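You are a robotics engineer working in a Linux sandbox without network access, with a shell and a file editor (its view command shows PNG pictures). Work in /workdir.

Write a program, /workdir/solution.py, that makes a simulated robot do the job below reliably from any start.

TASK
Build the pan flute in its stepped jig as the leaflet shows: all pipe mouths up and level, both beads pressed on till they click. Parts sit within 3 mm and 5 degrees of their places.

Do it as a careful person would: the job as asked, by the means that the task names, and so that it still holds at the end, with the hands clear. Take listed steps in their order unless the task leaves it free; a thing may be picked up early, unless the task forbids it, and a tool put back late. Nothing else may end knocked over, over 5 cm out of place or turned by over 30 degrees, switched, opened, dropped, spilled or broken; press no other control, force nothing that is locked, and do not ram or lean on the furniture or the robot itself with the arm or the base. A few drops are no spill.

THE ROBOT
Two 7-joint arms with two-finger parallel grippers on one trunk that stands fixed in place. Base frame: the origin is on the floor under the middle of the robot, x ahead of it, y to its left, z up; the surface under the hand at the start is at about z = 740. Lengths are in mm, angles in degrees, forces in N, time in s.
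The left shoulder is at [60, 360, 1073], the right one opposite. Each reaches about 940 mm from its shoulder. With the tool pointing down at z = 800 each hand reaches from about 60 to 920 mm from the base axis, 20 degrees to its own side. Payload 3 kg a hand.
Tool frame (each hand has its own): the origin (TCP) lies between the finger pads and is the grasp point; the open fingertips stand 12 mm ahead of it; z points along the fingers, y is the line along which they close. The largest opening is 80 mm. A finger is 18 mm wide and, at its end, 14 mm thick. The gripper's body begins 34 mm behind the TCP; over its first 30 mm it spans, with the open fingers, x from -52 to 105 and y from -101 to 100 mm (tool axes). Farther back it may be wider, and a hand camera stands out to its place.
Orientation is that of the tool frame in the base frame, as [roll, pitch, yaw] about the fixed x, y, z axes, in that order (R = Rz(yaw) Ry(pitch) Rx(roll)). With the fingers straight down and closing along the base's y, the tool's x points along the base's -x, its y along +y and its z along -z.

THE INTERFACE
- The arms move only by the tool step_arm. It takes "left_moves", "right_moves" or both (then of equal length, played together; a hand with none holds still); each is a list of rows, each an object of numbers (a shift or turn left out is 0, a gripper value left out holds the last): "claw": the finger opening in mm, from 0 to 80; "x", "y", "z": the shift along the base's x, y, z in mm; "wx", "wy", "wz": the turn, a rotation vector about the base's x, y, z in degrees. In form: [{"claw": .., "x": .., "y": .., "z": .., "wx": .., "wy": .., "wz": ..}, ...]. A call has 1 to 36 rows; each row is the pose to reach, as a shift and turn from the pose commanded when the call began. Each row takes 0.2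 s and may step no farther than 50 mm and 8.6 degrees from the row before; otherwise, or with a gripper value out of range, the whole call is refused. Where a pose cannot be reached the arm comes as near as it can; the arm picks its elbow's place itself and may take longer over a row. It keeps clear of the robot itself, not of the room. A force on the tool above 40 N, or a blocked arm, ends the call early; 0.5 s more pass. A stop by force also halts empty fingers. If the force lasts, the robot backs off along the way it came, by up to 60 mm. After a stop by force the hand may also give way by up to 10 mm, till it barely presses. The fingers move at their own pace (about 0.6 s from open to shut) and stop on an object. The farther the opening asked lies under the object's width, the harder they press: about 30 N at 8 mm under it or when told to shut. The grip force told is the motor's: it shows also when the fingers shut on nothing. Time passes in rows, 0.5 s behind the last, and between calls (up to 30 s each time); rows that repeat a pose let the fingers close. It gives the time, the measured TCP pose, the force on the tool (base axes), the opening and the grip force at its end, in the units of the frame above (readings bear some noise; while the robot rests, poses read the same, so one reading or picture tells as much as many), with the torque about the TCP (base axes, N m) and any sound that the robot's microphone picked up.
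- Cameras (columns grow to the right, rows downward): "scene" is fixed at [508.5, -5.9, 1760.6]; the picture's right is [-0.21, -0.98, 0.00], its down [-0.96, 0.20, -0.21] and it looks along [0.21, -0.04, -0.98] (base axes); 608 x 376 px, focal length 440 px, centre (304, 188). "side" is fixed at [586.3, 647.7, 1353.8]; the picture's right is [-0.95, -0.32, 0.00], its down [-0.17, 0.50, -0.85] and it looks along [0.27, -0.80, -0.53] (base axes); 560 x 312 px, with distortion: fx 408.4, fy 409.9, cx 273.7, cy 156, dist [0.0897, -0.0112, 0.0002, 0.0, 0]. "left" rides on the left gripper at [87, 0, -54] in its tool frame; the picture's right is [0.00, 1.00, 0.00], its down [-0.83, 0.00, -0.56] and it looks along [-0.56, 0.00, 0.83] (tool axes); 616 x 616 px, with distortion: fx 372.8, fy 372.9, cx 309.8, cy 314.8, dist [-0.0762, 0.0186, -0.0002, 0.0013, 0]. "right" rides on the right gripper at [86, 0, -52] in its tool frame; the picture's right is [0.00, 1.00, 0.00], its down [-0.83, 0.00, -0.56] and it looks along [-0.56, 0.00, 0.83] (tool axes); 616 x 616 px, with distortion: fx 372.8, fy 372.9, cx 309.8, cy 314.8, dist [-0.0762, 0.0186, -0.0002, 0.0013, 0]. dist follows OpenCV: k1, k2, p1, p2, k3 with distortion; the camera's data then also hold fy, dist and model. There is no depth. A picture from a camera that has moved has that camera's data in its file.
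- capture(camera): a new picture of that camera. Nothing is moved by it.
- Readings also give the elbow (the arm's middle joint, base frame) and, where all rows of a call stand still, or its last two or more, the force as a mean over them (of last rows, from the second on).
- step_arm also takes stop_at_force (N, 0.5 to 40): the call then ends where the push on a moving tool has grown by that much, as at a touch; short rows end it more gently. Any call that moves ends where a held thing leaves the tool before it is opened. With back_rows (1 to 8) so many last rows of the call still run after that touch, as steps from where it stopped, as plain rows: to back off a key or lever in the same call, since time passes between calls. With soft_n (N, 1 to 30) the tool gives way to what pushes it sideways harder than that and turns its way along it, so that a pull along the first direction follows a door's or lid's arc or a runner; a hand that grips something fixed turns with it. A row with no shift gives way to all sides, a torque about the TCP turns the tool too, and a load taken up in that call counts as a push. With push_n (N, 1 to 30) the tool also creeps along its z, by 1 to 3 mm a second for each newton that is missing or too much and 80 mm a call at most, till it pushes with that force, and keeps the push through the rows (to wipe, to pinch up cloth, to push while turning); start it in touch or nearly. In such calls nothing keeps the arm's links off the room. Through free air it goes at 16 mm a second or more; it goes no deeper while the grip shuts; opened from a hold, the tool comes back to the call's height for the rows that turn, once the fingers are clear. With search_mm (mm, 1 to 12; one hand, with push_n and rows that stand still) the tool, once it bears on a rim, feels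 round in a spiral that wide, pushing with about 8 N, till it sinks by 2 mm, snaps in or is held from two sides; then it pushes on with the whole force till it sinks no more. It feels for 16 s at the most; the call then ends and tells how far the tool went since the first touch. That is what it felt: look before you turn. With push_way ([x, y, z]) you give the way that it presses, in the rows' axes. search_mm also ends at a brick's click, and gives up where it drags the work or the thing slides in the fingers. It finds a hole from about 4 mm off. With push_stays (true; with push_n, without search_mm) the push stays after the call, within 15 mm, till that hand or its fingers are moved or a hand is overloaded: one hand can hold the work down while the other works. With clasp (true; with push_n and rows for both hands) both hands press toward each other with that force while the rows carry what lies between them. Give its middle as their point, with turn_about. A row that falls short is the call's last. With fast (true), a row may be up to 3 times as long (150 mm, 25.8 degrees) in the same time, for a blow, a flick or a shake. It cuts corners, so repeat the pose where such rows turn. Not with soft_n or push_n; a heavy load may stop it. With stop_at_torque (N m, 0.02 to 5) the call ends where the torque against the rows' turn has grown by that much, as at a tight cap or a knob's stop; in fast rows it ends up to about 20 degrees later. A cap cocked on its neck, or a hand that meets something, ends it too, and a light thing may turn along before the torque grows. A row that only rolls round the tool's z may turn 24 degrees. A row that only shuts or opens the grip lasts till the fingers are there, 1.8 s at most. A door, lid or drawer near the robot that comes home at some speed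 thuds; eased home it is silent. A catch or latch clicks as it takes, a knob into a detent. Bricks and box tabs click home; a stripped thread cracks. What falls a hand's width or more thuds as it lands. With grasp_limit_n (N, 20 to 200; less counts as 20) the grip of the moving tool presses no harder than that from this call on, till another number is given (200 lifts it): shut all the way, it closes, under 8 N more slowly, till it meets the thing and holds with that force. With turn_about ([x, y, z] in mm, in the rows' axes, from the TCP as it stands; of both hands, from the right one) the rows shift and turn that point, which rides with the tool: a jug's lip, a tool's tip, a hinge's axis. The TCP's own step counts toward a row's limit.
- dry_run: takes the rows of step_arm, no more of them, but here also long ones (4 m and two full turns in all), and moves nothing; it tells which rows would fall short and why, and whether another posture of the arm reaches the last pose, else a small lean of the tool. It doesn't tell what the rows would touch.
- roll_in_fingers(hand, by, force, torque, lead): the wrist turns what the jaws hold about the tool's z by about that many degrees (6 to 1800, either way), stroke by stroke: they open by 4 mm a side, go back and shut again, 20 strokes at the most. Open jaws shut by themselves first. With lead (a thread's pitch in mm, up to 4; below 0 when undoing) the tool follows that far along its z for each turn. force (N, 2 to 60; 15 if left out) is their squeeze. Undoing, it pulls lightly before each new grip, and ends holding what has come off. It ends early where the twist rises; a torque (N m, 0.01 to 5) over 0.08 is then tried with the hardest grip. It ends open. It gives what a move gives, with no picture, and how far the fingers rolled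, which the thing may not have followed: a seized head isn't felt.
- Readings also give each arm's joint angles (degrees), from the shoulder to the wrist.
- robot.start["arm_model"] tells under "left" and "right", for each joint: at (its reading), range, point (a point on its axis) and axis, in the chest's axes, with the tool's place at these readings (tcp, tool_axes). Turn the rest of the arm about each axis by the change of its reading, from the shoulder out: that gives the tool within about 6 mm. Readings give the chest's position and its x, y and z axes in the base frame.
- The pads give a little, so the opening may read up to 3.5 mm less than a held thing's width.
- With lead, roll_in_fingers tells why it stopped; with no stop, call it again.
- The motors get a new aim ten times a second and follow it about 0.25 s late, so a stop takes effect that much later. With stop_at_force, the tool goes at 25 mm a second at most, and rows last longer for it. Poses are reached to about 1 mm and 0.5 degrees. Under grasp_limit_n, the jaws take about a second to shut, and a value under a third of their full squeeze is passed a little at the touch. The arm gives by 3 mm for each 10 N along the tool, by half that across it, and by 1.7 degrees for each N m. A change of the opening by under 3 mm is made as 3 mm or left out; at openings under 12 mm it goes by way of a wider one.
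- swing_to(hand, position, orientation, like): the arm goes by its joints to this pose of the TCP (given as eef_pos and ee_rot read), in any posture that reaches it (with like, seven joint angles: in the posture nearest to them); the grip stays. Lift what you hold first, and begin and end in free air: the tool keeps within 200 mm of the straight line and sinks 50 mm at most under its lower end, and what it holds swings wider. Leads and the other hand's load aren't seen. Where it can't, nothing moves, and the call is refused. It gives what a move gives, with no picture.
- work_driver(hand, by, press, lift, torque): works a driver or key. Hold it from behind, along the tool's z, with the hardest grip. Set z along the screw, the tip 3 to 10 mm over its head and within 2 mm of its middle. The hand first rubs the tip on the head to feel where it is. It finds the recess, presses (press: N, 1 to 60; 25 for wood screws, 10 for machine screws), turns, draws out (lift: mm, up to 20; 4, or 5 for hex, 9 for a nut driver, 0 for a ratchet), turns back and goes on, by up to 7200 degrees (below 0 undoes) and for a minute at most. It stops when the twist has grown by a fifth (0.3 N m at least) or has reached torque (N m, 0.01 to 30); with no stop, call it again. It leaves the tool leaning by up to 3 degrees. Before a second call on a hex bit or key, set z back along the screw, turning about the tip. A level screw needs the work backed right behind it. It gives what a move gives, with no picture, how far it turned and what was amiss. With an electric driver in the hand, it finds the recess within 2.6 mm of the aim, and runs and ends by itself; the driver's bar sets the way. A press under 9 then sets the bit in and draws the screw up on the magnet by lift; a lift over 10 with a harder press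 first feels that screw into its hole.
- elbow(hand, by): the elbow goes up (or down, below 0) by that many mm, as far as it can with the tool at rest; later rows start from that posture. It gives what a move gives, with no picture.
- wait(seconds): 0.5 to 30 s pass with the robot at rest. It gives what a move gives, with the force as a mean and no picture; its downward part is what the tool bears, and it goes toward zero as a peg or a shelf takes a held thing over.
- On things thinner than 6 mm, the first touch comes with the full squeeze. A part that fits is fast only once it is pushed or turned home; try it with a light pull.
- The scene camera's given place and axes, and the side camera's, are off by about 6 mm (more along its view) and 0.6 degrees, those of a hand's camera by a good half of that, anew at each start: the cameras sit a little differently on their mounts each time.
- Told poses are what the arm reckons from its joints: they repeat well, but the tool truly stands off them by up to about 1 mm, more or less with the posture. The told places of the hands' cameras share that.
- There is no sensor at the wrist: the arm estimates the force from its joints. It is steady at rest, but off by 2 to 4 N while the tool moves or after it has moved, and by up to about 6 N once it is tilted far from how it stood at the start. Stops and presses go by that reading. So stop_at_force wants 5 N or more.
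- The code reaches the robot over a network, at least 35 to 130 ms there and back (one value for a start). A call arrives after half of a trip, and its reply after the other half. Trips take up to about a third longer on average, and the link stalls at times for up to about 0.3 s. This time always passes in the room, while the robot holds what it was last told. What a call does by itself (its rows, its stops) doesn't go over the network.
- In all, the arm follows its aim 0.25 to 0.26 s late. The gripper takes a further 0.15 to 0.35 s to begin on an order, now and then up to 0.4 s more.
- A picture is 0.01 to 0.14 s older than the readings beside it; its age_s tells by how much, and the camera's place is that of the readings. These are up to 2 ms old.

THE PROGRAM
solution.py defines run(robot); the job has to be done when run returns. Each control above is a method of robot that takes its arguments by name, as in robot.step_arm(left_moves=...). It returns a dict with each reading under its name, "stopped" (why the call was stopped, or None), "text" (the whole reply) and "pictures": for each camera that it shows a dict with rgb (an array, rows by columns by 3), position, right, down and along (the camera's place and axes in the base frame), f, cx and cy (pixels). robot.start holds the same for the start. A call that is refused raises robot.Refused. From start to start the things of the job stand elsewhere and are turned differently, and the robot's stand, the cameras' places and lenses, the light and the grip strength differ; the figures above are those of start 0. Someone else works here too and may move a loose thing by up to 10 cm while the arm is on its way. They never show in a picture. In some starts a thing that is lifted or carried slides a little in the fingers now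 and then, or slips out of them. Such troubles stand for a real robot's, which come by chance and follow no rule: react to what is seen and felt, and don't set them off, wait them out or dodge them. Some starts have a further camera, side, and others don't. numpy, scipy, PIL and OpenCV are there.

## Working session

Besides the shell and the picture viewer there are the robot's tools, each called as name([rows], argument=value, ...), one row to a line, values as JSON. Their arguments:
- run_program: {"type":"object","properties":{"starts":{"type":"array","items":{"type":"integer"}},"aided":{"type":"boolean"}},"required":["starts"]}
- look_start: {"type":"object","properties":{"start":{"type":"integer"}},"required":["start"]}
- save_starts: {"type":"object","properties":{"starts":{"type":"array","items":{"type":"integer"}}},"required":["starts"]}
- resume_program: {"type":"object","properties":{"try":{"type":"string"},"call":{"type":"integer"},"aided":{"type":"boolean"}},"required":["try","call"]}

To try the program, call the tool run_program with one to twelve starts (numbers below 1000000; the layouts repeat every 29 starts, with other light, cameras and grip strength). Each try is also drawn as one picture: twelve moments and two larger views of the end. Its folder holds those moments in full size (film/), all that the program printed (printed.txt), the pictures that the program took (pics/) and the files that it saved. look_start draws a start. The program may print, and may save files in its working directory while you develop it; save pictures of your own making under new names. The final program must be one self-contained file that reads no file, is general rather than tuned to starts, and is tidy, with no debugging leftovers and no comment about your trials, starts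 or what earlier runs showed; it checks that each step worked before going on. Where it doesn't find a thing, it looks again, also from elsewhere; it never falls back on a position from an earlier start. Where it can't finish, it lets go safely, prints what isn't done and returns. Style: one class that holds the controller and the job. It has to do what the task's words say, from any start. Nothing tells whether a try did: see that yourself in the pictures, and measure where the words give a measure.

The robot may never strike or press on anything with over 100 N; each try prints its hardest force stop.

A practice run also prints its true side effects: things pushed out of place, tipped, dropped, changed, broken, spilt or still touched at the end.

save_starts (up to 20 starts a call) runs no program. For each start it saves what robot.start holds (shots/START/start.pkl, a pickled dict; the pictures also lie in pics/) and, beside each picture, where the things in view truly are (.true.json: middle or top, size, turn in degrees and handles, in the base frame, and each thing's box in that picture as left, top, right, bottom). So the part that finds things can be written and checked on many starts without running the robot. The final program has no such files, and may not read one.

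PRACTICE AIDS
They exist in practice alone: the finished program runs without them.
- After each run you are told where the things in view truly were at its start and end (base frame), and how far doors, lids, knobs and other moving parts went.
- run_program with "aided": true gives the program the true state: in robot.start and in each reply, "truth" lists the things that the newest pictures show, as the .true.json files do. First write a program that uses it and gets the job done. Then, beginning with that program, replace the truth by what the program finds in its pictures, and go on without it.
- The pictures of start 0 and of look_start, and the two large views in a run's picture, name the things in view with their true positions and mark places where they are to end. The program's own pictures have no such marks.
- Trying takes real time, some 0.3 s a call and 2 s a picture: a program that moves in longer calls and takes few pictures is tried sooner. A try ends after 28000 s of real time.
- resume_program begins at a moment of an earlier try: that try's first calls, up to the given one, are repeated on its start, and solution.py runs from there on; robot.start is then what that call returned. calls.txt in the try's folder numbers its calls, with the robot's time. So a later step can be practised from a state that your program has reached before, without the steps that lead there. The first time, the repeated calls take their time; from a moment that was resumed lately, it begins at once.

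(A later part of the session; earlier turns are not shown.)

```bash
cd /workdir && sed -n 560,1130p solution.py
```

```text
            for name, weight, points in rest.marks:
                cells = np.rint(place(turn('z', yaw), points)[:, :2] / cell).astype(int) + extent
                for (i, j), z in zip(cells, points[:, 2]):
                    score += np.float32(weight / len(points)) * layer(name, round(z))[i:i + size, j:j + size]
            best_yaw[score > best] = yaw
            best = np.maximum(best, score)
        best /= sum(weight for _, weight, _ in rest.marks if weight > 0)
        for _ in range(count):
            at = np.unravel_index(best.argmax(), best.shape)
            places.append((float(best[at]), rest, frame(inner[at]) @ turn('z', best_yaw[at])))
            best[norm(inner - inner[at], axis=-1) < max(16, 0.5 * extent * cell)] = -9
    return sorted(places, key=lambda found: -found[0])[:count]


# ---------------------------------------------------------------- the arm's geometry

TRUNK = box(-200, 130, -200, 200, 0, 1400)


def tool_axes(yaw, tilt=0.0):
    """Fingers down, camera looking toward yaw; a positive tilt points the fingers that way too."""
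    return turn('z', yaw) @ turn('y', -tilt) @ np.diag([-1.0, 1.0, -1.0, 1.0])


def slant(tools):
    """A cost for how far tool poses are from pointing straight down."""
    return np.where(lean(tools) > 80, (180 - lean(tools)) / 30, np.inf)


def staleness(tools, misses):
    """A cost for tool poses that are like ones that have gone wrong."""
    return sum(5 * (abs((tools - miss)[:, :3] * (40, 40, 40, 1)).max((1, 2)) < 15) for miss in misses)


def chain(arm, joints):
    """For rows of joint angles: each joint's point and axis, and the tool's pose."""
    axes, origin = np.tile(np.eye(3), (len(joints), 1, 1)), np.zeros((len(joints), 3))
    points, ways = [], []
    for k in range(7):
        points.append(axes @ arm.points[k] + origin)
        ways.append(axes @ arm.axes[k])
        cross = np.cross(np.eye(3), arm.axes[k])
        angle = np.radians(joints[:, k] - arm.at[k])[:, None, None]
        axes = axes @ (np.eye(3) + np.sin(angle) * cross + (1 - np.cos(angle)) * cross @ cross)
        origin = points[k] - axes @ arm.points[k]
    link = np.tile(np.eye(4), (len(joints), 1, 1))
    link[:, :3, :3], link[:, :3, 3] = axes, origin
    return np.stack(points, 1), np.stack(ways, 1), link @ arm.tool


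def solve_joints(arm, poses):
    """Joint angles with the elbow up for each pose, and a cost of that posture (infinite where out of reach)."""
    poses = np.reshape(poses, (-1, 4, 4))
    joints = np.tile(REST, (len(poses), 1))
    out = poses[:, :2, 3] - arm.points[0][:2]
    joints[:, 0] = np.degrees(np.arctan2(out[:, 1], out[:, 0])) * arm.axes[0][2]
    _, ways, tool = chain(arm, joints)
    spin = np.arctan2((np.cross(tool[:, :3, 1], poses[:, :3, 1]) * ways[:, 6]).sum(1),
                      (tool[:, :3, 1] * poses[:, :3, 1]).sum(1))
    neutral = arm.limits[6].mean()
    joints[:, 6] = neutral + wrap(np.degrees(spin) - neutral)
    for step in range(22):
        points, ways, tool = chain(arm, joints)
        error = np.c_[poses[:, :3, 3] - tool[:, :3, 3],
                      200 * Rotation.from_matrix(poses[:, :3, :3] @ tool[:, :3, :3].transpose(0, 2, 1)).as_rotvec()]
        jacobian = np.concatenate([np.cross(ways, tool[:, None, :3, 3] - points), 200 * ways], 2)
        drift = np.radians(REST - joints) * (0.1, 0, 0.3, 0, 0.1, 0, 0) * (step < 14)
        wanted = error - (drift[:, None] @ jacobian)[:, 0]
        damping = 4 + 0.05 * (error ** 2).sum(1)[:, None, None]
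        square = jacobian.transpose(0, 2, 1) @ jacobian + damping * np.eye(6)
        change = jacobian @ np.linalg.solve(square, wanted[..., None])
        joints = joints + np.clip(np.degrees(change[..., 0] + drift), -20, 20)
        joints[:, 3] = np.maximum(joints[:, 3], STRETCHED)
    room = np.minimum(joints - arm.limits[:, 0], arm.limits[:, 1] - joints)
    room[:, 3] = arm.limits[3, 1] - joints[:, 3]
    cost = (np.maximum(35 - room, 0) ** 2).sum(1) / 200 + np.maximum(62 - joints[:, 3], 0) ** 2 / 150
    cost += (joints[:, 4] / 80) ** 2 + ((joints[:, 6] - neutral) / 250) ** 2
    return joints, np.where((norm(error, axis=1) < 0.5) & (room.min(1) > 6), cost, np.inf)


def link_gap(arm, joints, solids):
    """The least distance from the middle of the arm's links to the solids. The arm minds the trunk by itself."""
    knots = chain(arm, joints[None])[0][0, [1, 3, 5, 6]]
    points = np.concatenate([np.linspace(a, b, n) for a, b, n in zip(knots, knots[1:], (6, 10, 3))])
    return gap_to([s for s in solids if s is not TRUNK], points, 100)


@lru_cache(maxsize=None)
def hand_skin(gap):
    """Points on the fingers, and on the rest of the hand."""
    solids = hand_solids(gap)
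    return skin(solids[:6], 5.0), np.r_[skin(solids[6:-2], 11.0), skin(solids[-2:], 16.0)]


@lru_cache(maxsize=None)
def hand_corners(gap):
    return skin(hand_solids(gap), 300.0)


def bounds(solids):
    poses = np.array([s.pose for s in solids])
    return poses[:, :3, 3], (abs(poses[:, :3, :3]) @ np.array([s.half for s in solids])[..., None])[..., 0]


def gap_to(solids, points, far=30.0):
    """The least distance between the points and the solids, if under far."""
    if not solids:
        return far
    middles, spans = bounds(solids)
    apart = np.maximum(middles - spans - points.max(0), points.min(0) - middles - spans).max(1)
    for k in np.argsort(apart):
        if apart[k] >= far:
            break
        near = points[(abs(points - middles[k]) < spans[k] + max(far, 0)).all(1)]
        if len(near):
            far = min(far, distance_to(solids[k:k + 1], near).min())
    return far


def stretch(arm, poses):
    """A lower limit to the cost of the posture for each tool pose, by how far the wrist is from the shoulder."""
    to_shoulder = arm.points[1] - poses[:, :3, 3] + WRIST_BACK * poses[:, :3, 2]
    along = (to_shoulder * poses[:, :3, 2]).sum(1)
    across = norm(np.cross(to_shoulder, poses[:, :3, 2]), axis=1)
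    spare = ARM_SPAN - np.hypot(along, across - WRIST_SIDE)
    return np.where(spare > 0, 5 * np.maximum(1 - spare / 28, 0) ** 3, np.inf)


def sift(poses, gap, solids):
    """The indices of the tool poses in which the hand is not plainly in collision."""
    keep = np.flatnonzero((poses[:, 2, :3] @ hand_corners(gap).T).min(1) + poses[:, 2, 3] > TABLE + 1.2)
    if not len(keep):
        return keep
    probes = np.r_[hand_corners(gap), hand_skin(gap)[1][::9]]
    points = probes @ poses[keep, :3, :3].transpose(0, 2, 1) + poses[keep, None, :3, 3]
    middles, spans = bounds(solids)
    for k in np.flatnonzero((abs(middles - np.clip(middles, points.min((0, 1)), points.max((0, 1)))) < spans).all(1)):
        near = points[..., 2] < middles[k, 2] + spans[k, 2] + 1.8
        free = np.ones(near.shape, bool)
        free[near] = distance_to(solids[k:k + 1], points[near]) > 1.8
        keep, points = keep[free.all(1)], points[free.all(1)]
    return keep


def crowding(arm, pose, joints, gap, solids, load=None):
    """A cost for how near the hand, its load and the arm come to the solids and the table; infinite at a touch."""
    fingers, body = (place(pose, points) for points in hand_skin(gap))
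    cost = 0.0
    for room, least, easy in ((lambda: gap_to(solids, fingers, 6), 1.8, 6),
                              (lambda: min(gap_to(solids, body, 14), body[:, 2].min() - TABLE), 3.5, 14),
                              (lambda: link_gap(arm, joints, solids), 72, 100),
                              (lambda: 8 if load is None else gap_to(solids, place(pose, load), 8), 2.5, 8)):
        free = room()
        if free < least:
            return np.inf
        cost += 2 * ((easy - free) / (easy - least)) ** 2 * (free < easy)
    return cost


def cheapest(arm, poses, costs, gap, solids, ways=(), bound=np.inf, load=None):
    """The cost and the index of the best pose that the arm reaches freely and can leave along each of the ways,
    if that cost is under the bound."""
    least, best = costs + stretch(arm, poses), None
    order = np.argsort(least)[:(least < bound).sum()]
    points = np.concatenate(hand_skin(gap) + (() if load is None else (load,)))
    steps = [step for way in ways for step in np.linspace(way, 0, int(norm(way) / 8) + 1, endpoint=False)]
    for first in range(0, len(order), 100):
        batch = order[first:first + 100]
        batch = batch[least[batch] < bound - 0.5 * (best is not None)]
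        batch = batch[sift(poses[batch], gap, solids)]
        if len(batch):
            joints, posture = solve_joints(arm, np.concatenate([frame(way) @ poses[batch] for way in [0 * UP, *ways]]))
            totals = costs[batch] + posture.reshape(-1, len(batch)).max(0)
            for k in np.argsort(totals):
                if totals[k] >= bound:
                    break
                total = totals[k] + crowding(arm, poses[batch[k]], joints[k], gap, solids, load)
                if total < bound and all(gap_to(solids, place(poses[batch[k]], points) + step, 4) > 1.8
                                         for step in steps):
                    bound, best = total, batch[k]
    return (np.inf, None) if best is None else (bound, best)


def stroke(arm, start, end, speed):
    """Rows of joint angles that ease from one posture to another."""
    share = np.linspace(0, 1, 40)
    poses = chain(arm, start + share[:, None] * (end - start))[2]
    turned = np.degrees(Rotation.from_matrix(poses[1:, :3, :3] @ poses[:-1, :3, :3].transpose(0, 2, 1)).magnitude())
    effort = np.r_[0, np.cumsum(np.maximum(norm(np.diff(poses[:, :3, 3], axis=0), axis=1) / speed, turned / 8))]
    count = int(effort[-1]) + 3
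    pace = np.minimum(np.minimum(np.arange(1, count + 1), np.arange(count, 0, -1)), 3)
    return start + np.interp(np.cumsum(pace) / pace.sum() * effort[-1], effort, share)[:, None] * (end - start)


def route(arm, start, goal, points, solids, speed):
    """Tool poses from the posture start to the goal that keep the points (tool frame) clear, or None."""
    def room(pose, joints):
        world = place(pose, points)
        return min(gap_to(solids, world), world[:, 2].min() - TABLE, link_gap(arm, joints, solids) - 68)

    def raised(pose, height):
        back = unit((arm.points[0] - pose[:3, 3]) * (1, 1, 0))
        poses = [frame(k * back + max(height - pose[2, 3], 0) * UP) @ pose for k in range(0, 240, 30)]
        joints, costs = solve_joints(arm, poses)
        return joints[np.argmin(costs + np.arange(len(poses)))]

    here, end = chain(arm, start[None])[2][0], solve_joints(arm, goal)[0][0]
    ends = [(here, room(here, start)), (goal, room(goal, end))]
    best, best_margin = None, -np.inf
    for lift in (None, 0, 40, 90, 150, 220, 300):
        vias = [] if lift is None else [raised(pose, max(here[2, 3], goal[2, 3]) + lift) for pose in (here, goal)]
        knots = [start] + vias + [end]
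        legs = [stroke(arm, a, b, speed) for a, b in zip(knots, knots[1:]) if abs(a - b).max() > 0.05]
        path = np.concatenate(legs + [[end]])
        fine = np.linspace(np.r_[[start], path[:-1]], path, 4)[1:].reshape(-1, 7)
        margin = np.inf
        for pose, joints in zip(chain(arm, fine)[2], fine):
            wanted = min([25] + [free + 0.2 * norm(pose[:3, 3] - at[:3, 3]) for at, free in ends])
            free = room(pose, joints)
            margin = min(margin, free - wanted if free > min(3, wanted - 1.5) else -np.inf)
            if margin <= best_margin:
                break
        if margin > best_margin:
            best, best_margin = path, margin
        if best_margin > -2.5:
            break
    return None if best is None else chain(arm, best)[2]


def make_arm(start, name):
    model = start['arm_model'][name]
    chest = frame(start['chest position'], np.array(start['chest axes']).T)
    tool = frame(model['tcp'], Rotation.from_matrix(np.array(model['tool_axes']).T).as_matrix())
    return SimpleNamespace(name=name, at=np.array(model['at']), limits=np.array(model['range']), tool=chest @ tool,
                           points=place(chest, model['point']), axes=unit(np.array(model['axis']) @ chest[:3, :3].T),
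                           mount=np.eye(4), calibrated=False, jig=None, parked=False, held=None, grip=None, anchor=None,
                           origin=None, width=0)


# ---------------------------------------------------------------- the parts and how they are held

def resting(shape, roll=0.0, pitch=0.0, base=0.0):
    """The pose of a shape tipped about x and y, with its middle over the origin and its lowest point at the base."""
    pose = turn('y', pitch) @ turn('x', roll) @ frame(-shape.middle)
    return shift(z=base - place(pose, skin(shape.solids, 3.0))[:, 2].min()) @ pose


def make_rest(pose, marks, yaws, loose=False):
    """A way that a thing may lie, with its marks above the table and the headings at which to search for it.
    A loose rest also stands for the heights and slopes near its own."""
    marks = [(name, weight, place(pose, points)) for name, weight, points in marks]
    if lean(pose) > 1:
        for _, _, points in marks:
            points[:, 2] = np.maximum(4 * np.round(points[:, 2] / 4), 0)
    return SimpleNamespace(pose=pose, marks=marks, yaws=yaws, loose=loose)


def make_thing(name, shape, rests, kind=None, alike=(), **more):
    """rests: the usual one first; alike: poses, in the thing's own frame, that its colours cannot tell from its own."""
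    return SimpleNamespace(name=name, shape=shape, rests=rests, kind=kind, alike=list(alike),
                           pose=None, lost=True, **more)


def make_fixture(name, shape, yaws):
    return make_thing(name, shape, [make_rest(np.eye(4), shape.marks, yaws)])


def make_hold(cost, pose, width, exact=True, rolls=(0,), reach=0.0):
    """A way to hold a part: the tool's pose in the part's frame. Only an exact hold will do for seating it.
    The tool may come rolled about a point between the pads, where the part rights itself as they close."""
    return SimpleNamespace(cost=cost, pose=pose, width=width, exact=exact, roll_costs=(np.array(rolls) / 6) ** 2,
                           rolls=np.array([shift(z=reach) @ turn('x', roll) @ shift(z=-reach) for roll in rolls]))


def bar_holds(pegged):
    holds = []
    for tilt in range(-48, 49, 8):
        tips = 12 * np.cos(np.radians(tilt)) + 9 * abs(np.sin(np.radians(tilt))) + 2
        for x in (0, -21, 21, -42, 42, -58, 58, -78, 78, -96, 96):
            cost = ((x - 21) / 35) ** 2 + max(tilt, 0) / 16
            holds.append(make_hold(cost, shift(x, 0, tips) @ tool_axes(0, tilt), 28, abs(x) < 60))
        for x in (-31.5, 31.5, -73.5, 73.5):
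            holds += [make_hold((x / 35) ** 2, shift(x, 8, 7) @ turn('x', -90) @ tool_axes(yaw, tilt), 14, False)
                      for yaw in (0, 180)]
        if pegged:
            holds += [make_hold(3, shift(PEGS[1], 0, COLLAR + tips) @ tool_axes(yaw, tilt), 7, False)
                      for yaw in range(0, 360, 15)]
    return holds


def round_holds(width, stations, pad_points, rolls=(0,)):
    """Holds across a round part, with a station (cost, height) of its axis at a point (cost, x, z) between the pads."""
    return [make_hold(cost + more, shift(z=height) @ tool_axes(0, tilt) @ shift(-x, 0, -z), width, True, rolls, z)
            for cost, height in stations for more, x, z in pad_points for tilt in range(-176, 177, 8)]


def make_part(name, kind, shape, rests, alike, seat, entry, holds, stands):
    """seat: its place in the jig; entry: the height over that where it is free; stands: the ways to set it down.
    Its span runs from its middle to one of its ends."""
    span = {'bar': (104, 0, 0), 'pipe': shape.middle, 'bead': (0, 0, 0)}[kind]
    turns = np.array([turn('z', angle) for angle in range(0, 360, 180 if kind == 'bar' else 10)])
    return make_thing(name, shape, rests, kind, alike, seat=seat, entry=entry, turns=turns, span=np.array(span),
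                      holds=holds, exact_holds=[hold for hold in holds if hold.exact],
                      stands=[resting(shape, roll) for roll in stands],
                      misses=[], shut_in=False, clicked=False, done=False)


def end_for_end(shape):
    return frame(shape.middle) @ turn('y', 180) @ frame(-shape.middle)


def make_bar(name, pegged, height, entry):
    shape, half, whole = bar_shape(pegged), range(0, 180, 2), range(0, 360, 3)
    rests = [make_rest(shift(z=base), shape.marks, half) for base in (0, height)]
    for roll, pitch in [(90, 0), (25, 0), (65, 0)] + [(roll, pitch) for roll in (0, 90) for pitch in (9, 18, 28)]:
        marks = shape.side_marks if roll > 45 else shape.marks
        rests.append(make_rest(resting(shape, roll, pitch), marks, whole, roll + pitch != 90))
    alike = [end_for_end(shape)] * pegged
    return make_part(name, 'bar', shape, rests, alike, shift(z=height), entry, bar_holds(pegged), (0, 90))


def make_pipe(x, length, colour):
    shape, foot = pipe_shape(length, colour), MOUTH - length
    rests = [make_rest(shift(z=base), shape.marks, [0]) for base in (5, 0, 12, *(MOUTH - np.array(PIPE_LENGTHS)))]
    rests += [make_rest(resting(shape, 90, 0, base), shape.side_marks, range(0, 180, 4))
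              for base in (0, 12, RACK, POST + BAR)]
    rests += [make_rest(resting(shape, roll), shape.side_marks, range(0, 360, 4), True)
              for roll in (82, 74, 66, 57, 48, 38, 26)]
    stations = [(0, length - 25), (0.4, length - 16), (1.8, length - 9), (3, length - 3), (3, length / 2), (6, 16)]
    holds = round_holds(16, stations, [(0, 0, 0), (1.5, 0, 7), (2, -6, 8), (2, 6, 8)])
    return make_part(f'{colour} pipe', 'pipe', shape, rests, [end_for_end(shape)], shift(x, 0, foot),
                     POST + BAR + 10 - foot, holds, (0, 90))


def make_bead(name, x):
    shape, top = bead_shape(), POST + COLLAR + BAR
    rests = [make_rest(shift(z=base), shape.marks, [0], True) for base in (0, 12, RACK, POST + BAR, top + 2)]
    alike = [resting(shape, 180)]
    alike += [turn('z', yaw) @ resting(shape, roll) for roll in (90, 130) for yaw in range(0, 360, 24)]
    pad_points = [(0, 0, 7), (0.5, -4, 7.5), (0.5, 4, 7.5), (1.2, -6, 8), (1.2, 6, 8),
                  (3, 0, 11), (4, -5, 11), (4, 5, 11)]
    holds = round_holds(19, [(0, 8)], pad_points, (0, -5, 5, -10, 10))
    return make_part(name, 'bead', shape, rests, alike, shift(x, 0, top), 22, holds, (0, 102))


def make_parts():
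    """The parts in the leaflet's order."""
    return [make_bar('pegged bar', True, POST, 16), *map(make_pipe, HOLES, PIPE_LENGTHS, PIPE_COLOURS),
            make_bar('upper bar', False, POST + COLLAR, MOUTH + 10 - POST - COLLAR),
            *map(make_bead, ('first bead', 'second bead'), PEGS)]


def middle(thing, pose=None):
    return place(thing.pose if pose is None else pose, thing.shape.middle)


def grounded(part, pose):
    """The pose, raised if it reaches into the table."""
    return shift(z=max(TABLE - place(pose, skin(part.shape.solids, 12.0))[:, 2].min(), 0)) @ pose


def refit(views, thing, guess, spread, others):
    """Fits a resting thing. spread: mm along the table and upward, and degrees of tipping."""
    along, upward, tipping = spread
    swing = np.degrees(along / max(thing.shape.solids[0].half))
    return fit(views, thing.shape, guess, (along, along, upward, tipping, tipping, swing), others,
               inverse(guess) @ frame(middle(thing, guess)))


def wrong_way_round(views, thing, pose, others):
    """Tells whether the thing is a pipe whose mouth, at this pose, would show brighter than its closed foot."""
    shades = []
    for end in (pose, pose @ end_for_end(thing.shape)) if thing.kind == 'pipe' else ():
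        points, values = place(end, ring(2, 2 * thing.shape.middle[2])), []
        for view in views:
            eye, pixels = view.pose[:3, 3], project(view, points)
            if (unit(eye - points[0]) @ end[:3, 2] > 0.42 and in_picture(view, pixels).all()
                    and not hidden(others + view.solids, points, eye).any()):
                values.append(sample(tint(view), pixels[None])[0, :, 0].min())
        shades.append(np.mean(values) if values else DUSK + 0.8 * abs(pose[2, 2]))
    return bool(shades) and shades[0] > shades[1]


def solve_mount(sightings, jig, jig_spread):
    """The hand camera's true place against its told one, and the jig's pose, from several sightings of the jig."""
    floor = np.diag(np.array([0.4, 0.4, 0.4, 0.08, 0.08, 0.08]) ** 2)
    weights = [np.linalg.cholesky(np.linalg.inv(np.linalg.inv(s.information + 1e-3 * np.eye(6)) + floor)).T
               for s in sightings]

    def misses(x):
        mount, pose = from_twist(x[:6]), jig @ from_twist(x[6:])
        errors = [w @ to_twist(inverse(pose) @ s.told @ mount @ s.seen) for s, w in zip(sightings, weights)]
        return np.concatenate(errors + [x[:6] / (4, 4, 5, 0.4, 0.4, 0.4), x[6:] / jig_spread])

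    x = least_squares(misses, np.zeros(12), loss='soft_l1', f_scale=2.5).x
    return from_twist(x[:6]), jig @ from_twist(x[6:])


def upright(pose):
    """The pose set upright on the table."""
    return shift(pose[0, 3], pose[1, 3], TABLE) @ turn('z', heading(pose))


def offset(part, pose, wanted):
    """How far (mm) and by how much (degrees) the part at this pose is off the wanted one."""
    between = inverse(wanted) @ pose
    angle = max(lean(between), abs(wrap(2 * heading(between))) / 2 * (part.kind == 'bar'))
    return norm(middle(part, pose) - middle(part, wanted)), angle


# ---------------------------------------------------------------- the controller and the job

class FluteBuilder:
    """Drives the two arms and builds the flute. A step that goes wrong raises RuntimeError."""

    def __init__(self, robot):
        self.robot, self.readings = robot, robot.start
        self.arms = [make_arm(robot.start, name) for name in ('left', 'right')]
        for arm in self.arms:
            arm.aim = self.pose(arm)
            arm.camera = inverse(self.pose(arm)) @ make_view(robot.start['pictures'][arm.name]).pose
        self.jig = make_fixture('jig', jig_shape(), range(0, 360, 3))
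        self.rack = make_fixture('rack', rack_shape(), range(0, 180, 3))
        self.parts, self.leaflets = make_parts(), []
        self.unseen = [box(250, 1400, -900, 900, TABLE, TABLE + 280)]
        self.ground = self.bare = self.trouble = None
        self.clicks = self.vain_searches = 0

    # ------------------------------------------------------------ what is known

    def pose(self, arm):
        angles = self.readings[f'{arm.name}_ee_rot']
        return frame(self.readings[f'{arm.name}_eef_pos'], Rotation.from_euler('xyz', angles, degrees=True).as_matrix())

    def gap(self, arm):
        return self.readings[f'{arm.name}_finger_gap']

    def listen(self, reply):
        """Counts the beads that click on, less those that pop off again. Hands the reply on."""
        heard = str(reply.get('heard'))
        self.clicks += heard.count('snap') - heard.count('pop')
        return reply

    def solids(self, *without):
        """The solids of all things whose place is known, but for those named."""
        things = [thing for thing in [self.jig, self.rack] + self.leaflets + self.parts
                  if not thing.lost and not any(thing is other for other in without)]
        return [TRUNK] + [solid for thing in things for solid in moved(thing.shape.solids, thing.pose)]

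    def load(self, arm):
        """Points on the held part, in the tool frame."""
        return place(arm.grip, skin(arm.held.shape.solids, 4.0)) if arm.held else None

    def seat_of(self, part):
        return self.jig.pose @ part.seat

    def seated(self, part):
        """Tells whether the part is in its place; a bead may still have to be pressed down."""
        away, angle = offset(part, part.pose, self.seat_of(part))
        if part.kind == 'bead':
            return np.hypot(*(part.pose - self.seat_of(part))[:2, 3]) < 2.5 and away < 6.5 and angle < 15
        return away < 2.5 and angle < 4

    def possible(self, part, pose, slack):
        """Tells whether the part can rest at this pose: on something, but not in the table, a fixture or its like."""
        if not part.kind:
            return all(norm((pose - leaflet.pose)[:3, 3]) > 250 for leaflet in self.leaflets) or part is self.rack
        points = place(pose, skin(part.shape.solids, 12.0))
        height = points[:, 2].min() - TABLE
        spine = place(pose, np.linspace(-0.9, 0.9, 15)[:, None] * part.span + part.shape.middle)
        under = points[points[:, 2] < TABLE + height + 4] - (slack + 2) * UP
        fixtures = self.solids(*self.parts, self.rack if part.kind == 'pipe' else None)
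        twins = self.solids(self.jig, self.rack, part, *(other for other in self.parts if other.kind != part.kind))
        return (height > -slack and (height < slack + 2 or gap_to(self.solids(part, *self.parts[-2:]), under) < -1)
                and gap_to(fixtures, points) > -slack - 6 * (part.kind == 'pipe') and gap_to(twins, spine) > 2)

    def hands(self):
        """The arms, the one that is at work first."""
        return sorted(self.arms, key=lambda arm: (arm.parked, not arm.calibrated))

    # ------------------------------------------------------------ moving

    def play(self, arm, poses, claw=None, **options):
        """Runs the tool through the poses, one a row. With a force among the options, tells whether it was stopped."""
        for first in range(0, len(poses), 36):
            rows, batch = [], poses[first:first + 36]
            for pose in batch:
                twist = np.r_[pose[:3, 3] - arm.aim[:3, 3], to_twist(pose @ inverse(arm.aim))[3:]]
                rows.append(dict(zip(('x', 'y', 'z', 'wx', 'wy', 'wz'), twist.tolist())))
            if claw is not None:
                rows[0]['claw'] = float(claw)
            self.readings = self.listen(self.robot.step_arm(**{f'{arm.name}_moves': rows}, **options))
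            stopped, part = self.readings['stopped'], arm.held
            astray = stopped or 'push_n' in options or norm((self.pose(arm) - batch[-1])[:3, 3]) > 2.5
            arm.aim = self.pose(arm) if astray else batch[-1]
            if part:
                part.pose = self.pose(arm) @ arm.grip
                if self.gap(arm) < arm.width - 4.5 or 'left the tool' in str(stopped):
                    arm.held, part.lost = None, True
                    raise RuntimeError(f'the {part.name} slipped out of the fingers')
            if stopped and not options:
                raise RuntimeError(stopped)
            if stopped:
                return True
        return False

    def glide(self, arm, goal, speed=20.0, **options):
        """Moves the tool on a straight line, by speed mm a row."""
        twist = to_twist(inverse(arm.aim) @ goal)
        count = int(max(norm(twist[:3]) / speed, norm(twist[3:]) / 4)) + 1
        return self.play(arm, [arm.aim @ from_twist(twist * (k + 1) / count) for k in range(count)], **options)

    def rise(self, arm, height, speed=12.0, **options):
        return self.glide(arm, shift(z=height + self.pose(arm)[2, 3] - arm.aim[2, 3]) @ arm.aim, speed, **options)

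    def descend(self, arm, goal):
        """Lowers the tool from above to a pose at which it should touch nothing."""
        self.glide(arm, shift(z=arm.aim[2, 3] - goal[2, 3] - 10) @ goal)
        self.glide(arm, goal, 5, stop_at_force=8)
        if norm(self.pose(arm)[:3, 3] - goal[:3, 3]) > 2.5:
            raise RuntimeError('the hand met something on its way down')

    def set_gap(self, arm, gap):
        self.play(arm, [arm.aim] * 3, claw=gap)

    def travel(self, arm, goal, claw=None):
        """Takes the hand to the goal on a way that is clear of all known things."""
        arm.parked = False
        gap = round(max(self.gap(arm), claw or 0))
        points = np.concatenate(hand_skin(gap) + ((self.load(arm),) if arm.held else ()))
        start = np.array(self.readings[f'{arm.name}_joint angles'])
        path = route(arm, start, goal, points, self.solids(arm.held) + self.unseen, 36 if arm.held else 46)
        if path is None:
            raise RuntimeError('no clear way for the hand')
        error = arm.aim[:3, 3] - chain(arm, start[None])[2][0, :3, 3]
        path[:, :3, 3] += np.linspace(1, 0, len(path))[:, None] * error
        self.play(arm, path, claw)
        if self.readings[f'{arm.name}_elbow'][2] < chain(arm, solve_joints(arm, goal)[0])[0][0, 3, 2] - 40:
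            self.readings = self.listen(self.robot.elbow(hand=arm.name, by=300))
        miss = to_twist(inverse(self.pose(arm)) @ goal)
        arm.aim = self.pose(arm) @ from_twist(np.clip(miss, -SLACK, SLACK))
        if norm(miss[:3]) > 6 or norm(miss[3:]) > 2:
            raise RuntimeError('the hand fell short')

    def park(self, arm):
        if not arm.parked:
            side = np.sign(arm.points[0][1])
            self.travel(arm, shift(400, side * 500, 1190) @ tool_axes(side * 20))
            arm.parked = True

    def use(self, arm):
        """Clears the room for this arm, and has its camera calibrated."""
        self.park(self.arms[arm is self.arms[0]])
        if not arm.calibrated:
            self.calibrate(arm)

    # ------------------------------------------------------------ seeing

    def look(self, arm):
        """A view from the hand's camera; it also serves to check on what the hand holds."""
        view = make_view(self.listen(self.robot.capture(camera=arm.name))['pictures'][arm.name])
        view.told = self.pose(arm) @ arm.camera
        view.pose = view.told @ arm.mount
        view.solids = swollen(moved(hand_solids(self.gap(arm))[:7], self.pose(arm)), 1.0)
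        if arm.held:
            self.inspect(arm, view)
            view.solids += swollen(moved(arm.held.shape.solids, arm.held.pose), 1.0)
        return view

    def view_of(self, arm, point, distance, yaw, tilt, *without):
        """A view of the point from as near to the wanted side as the arm gets, in a list that may be empty.
```

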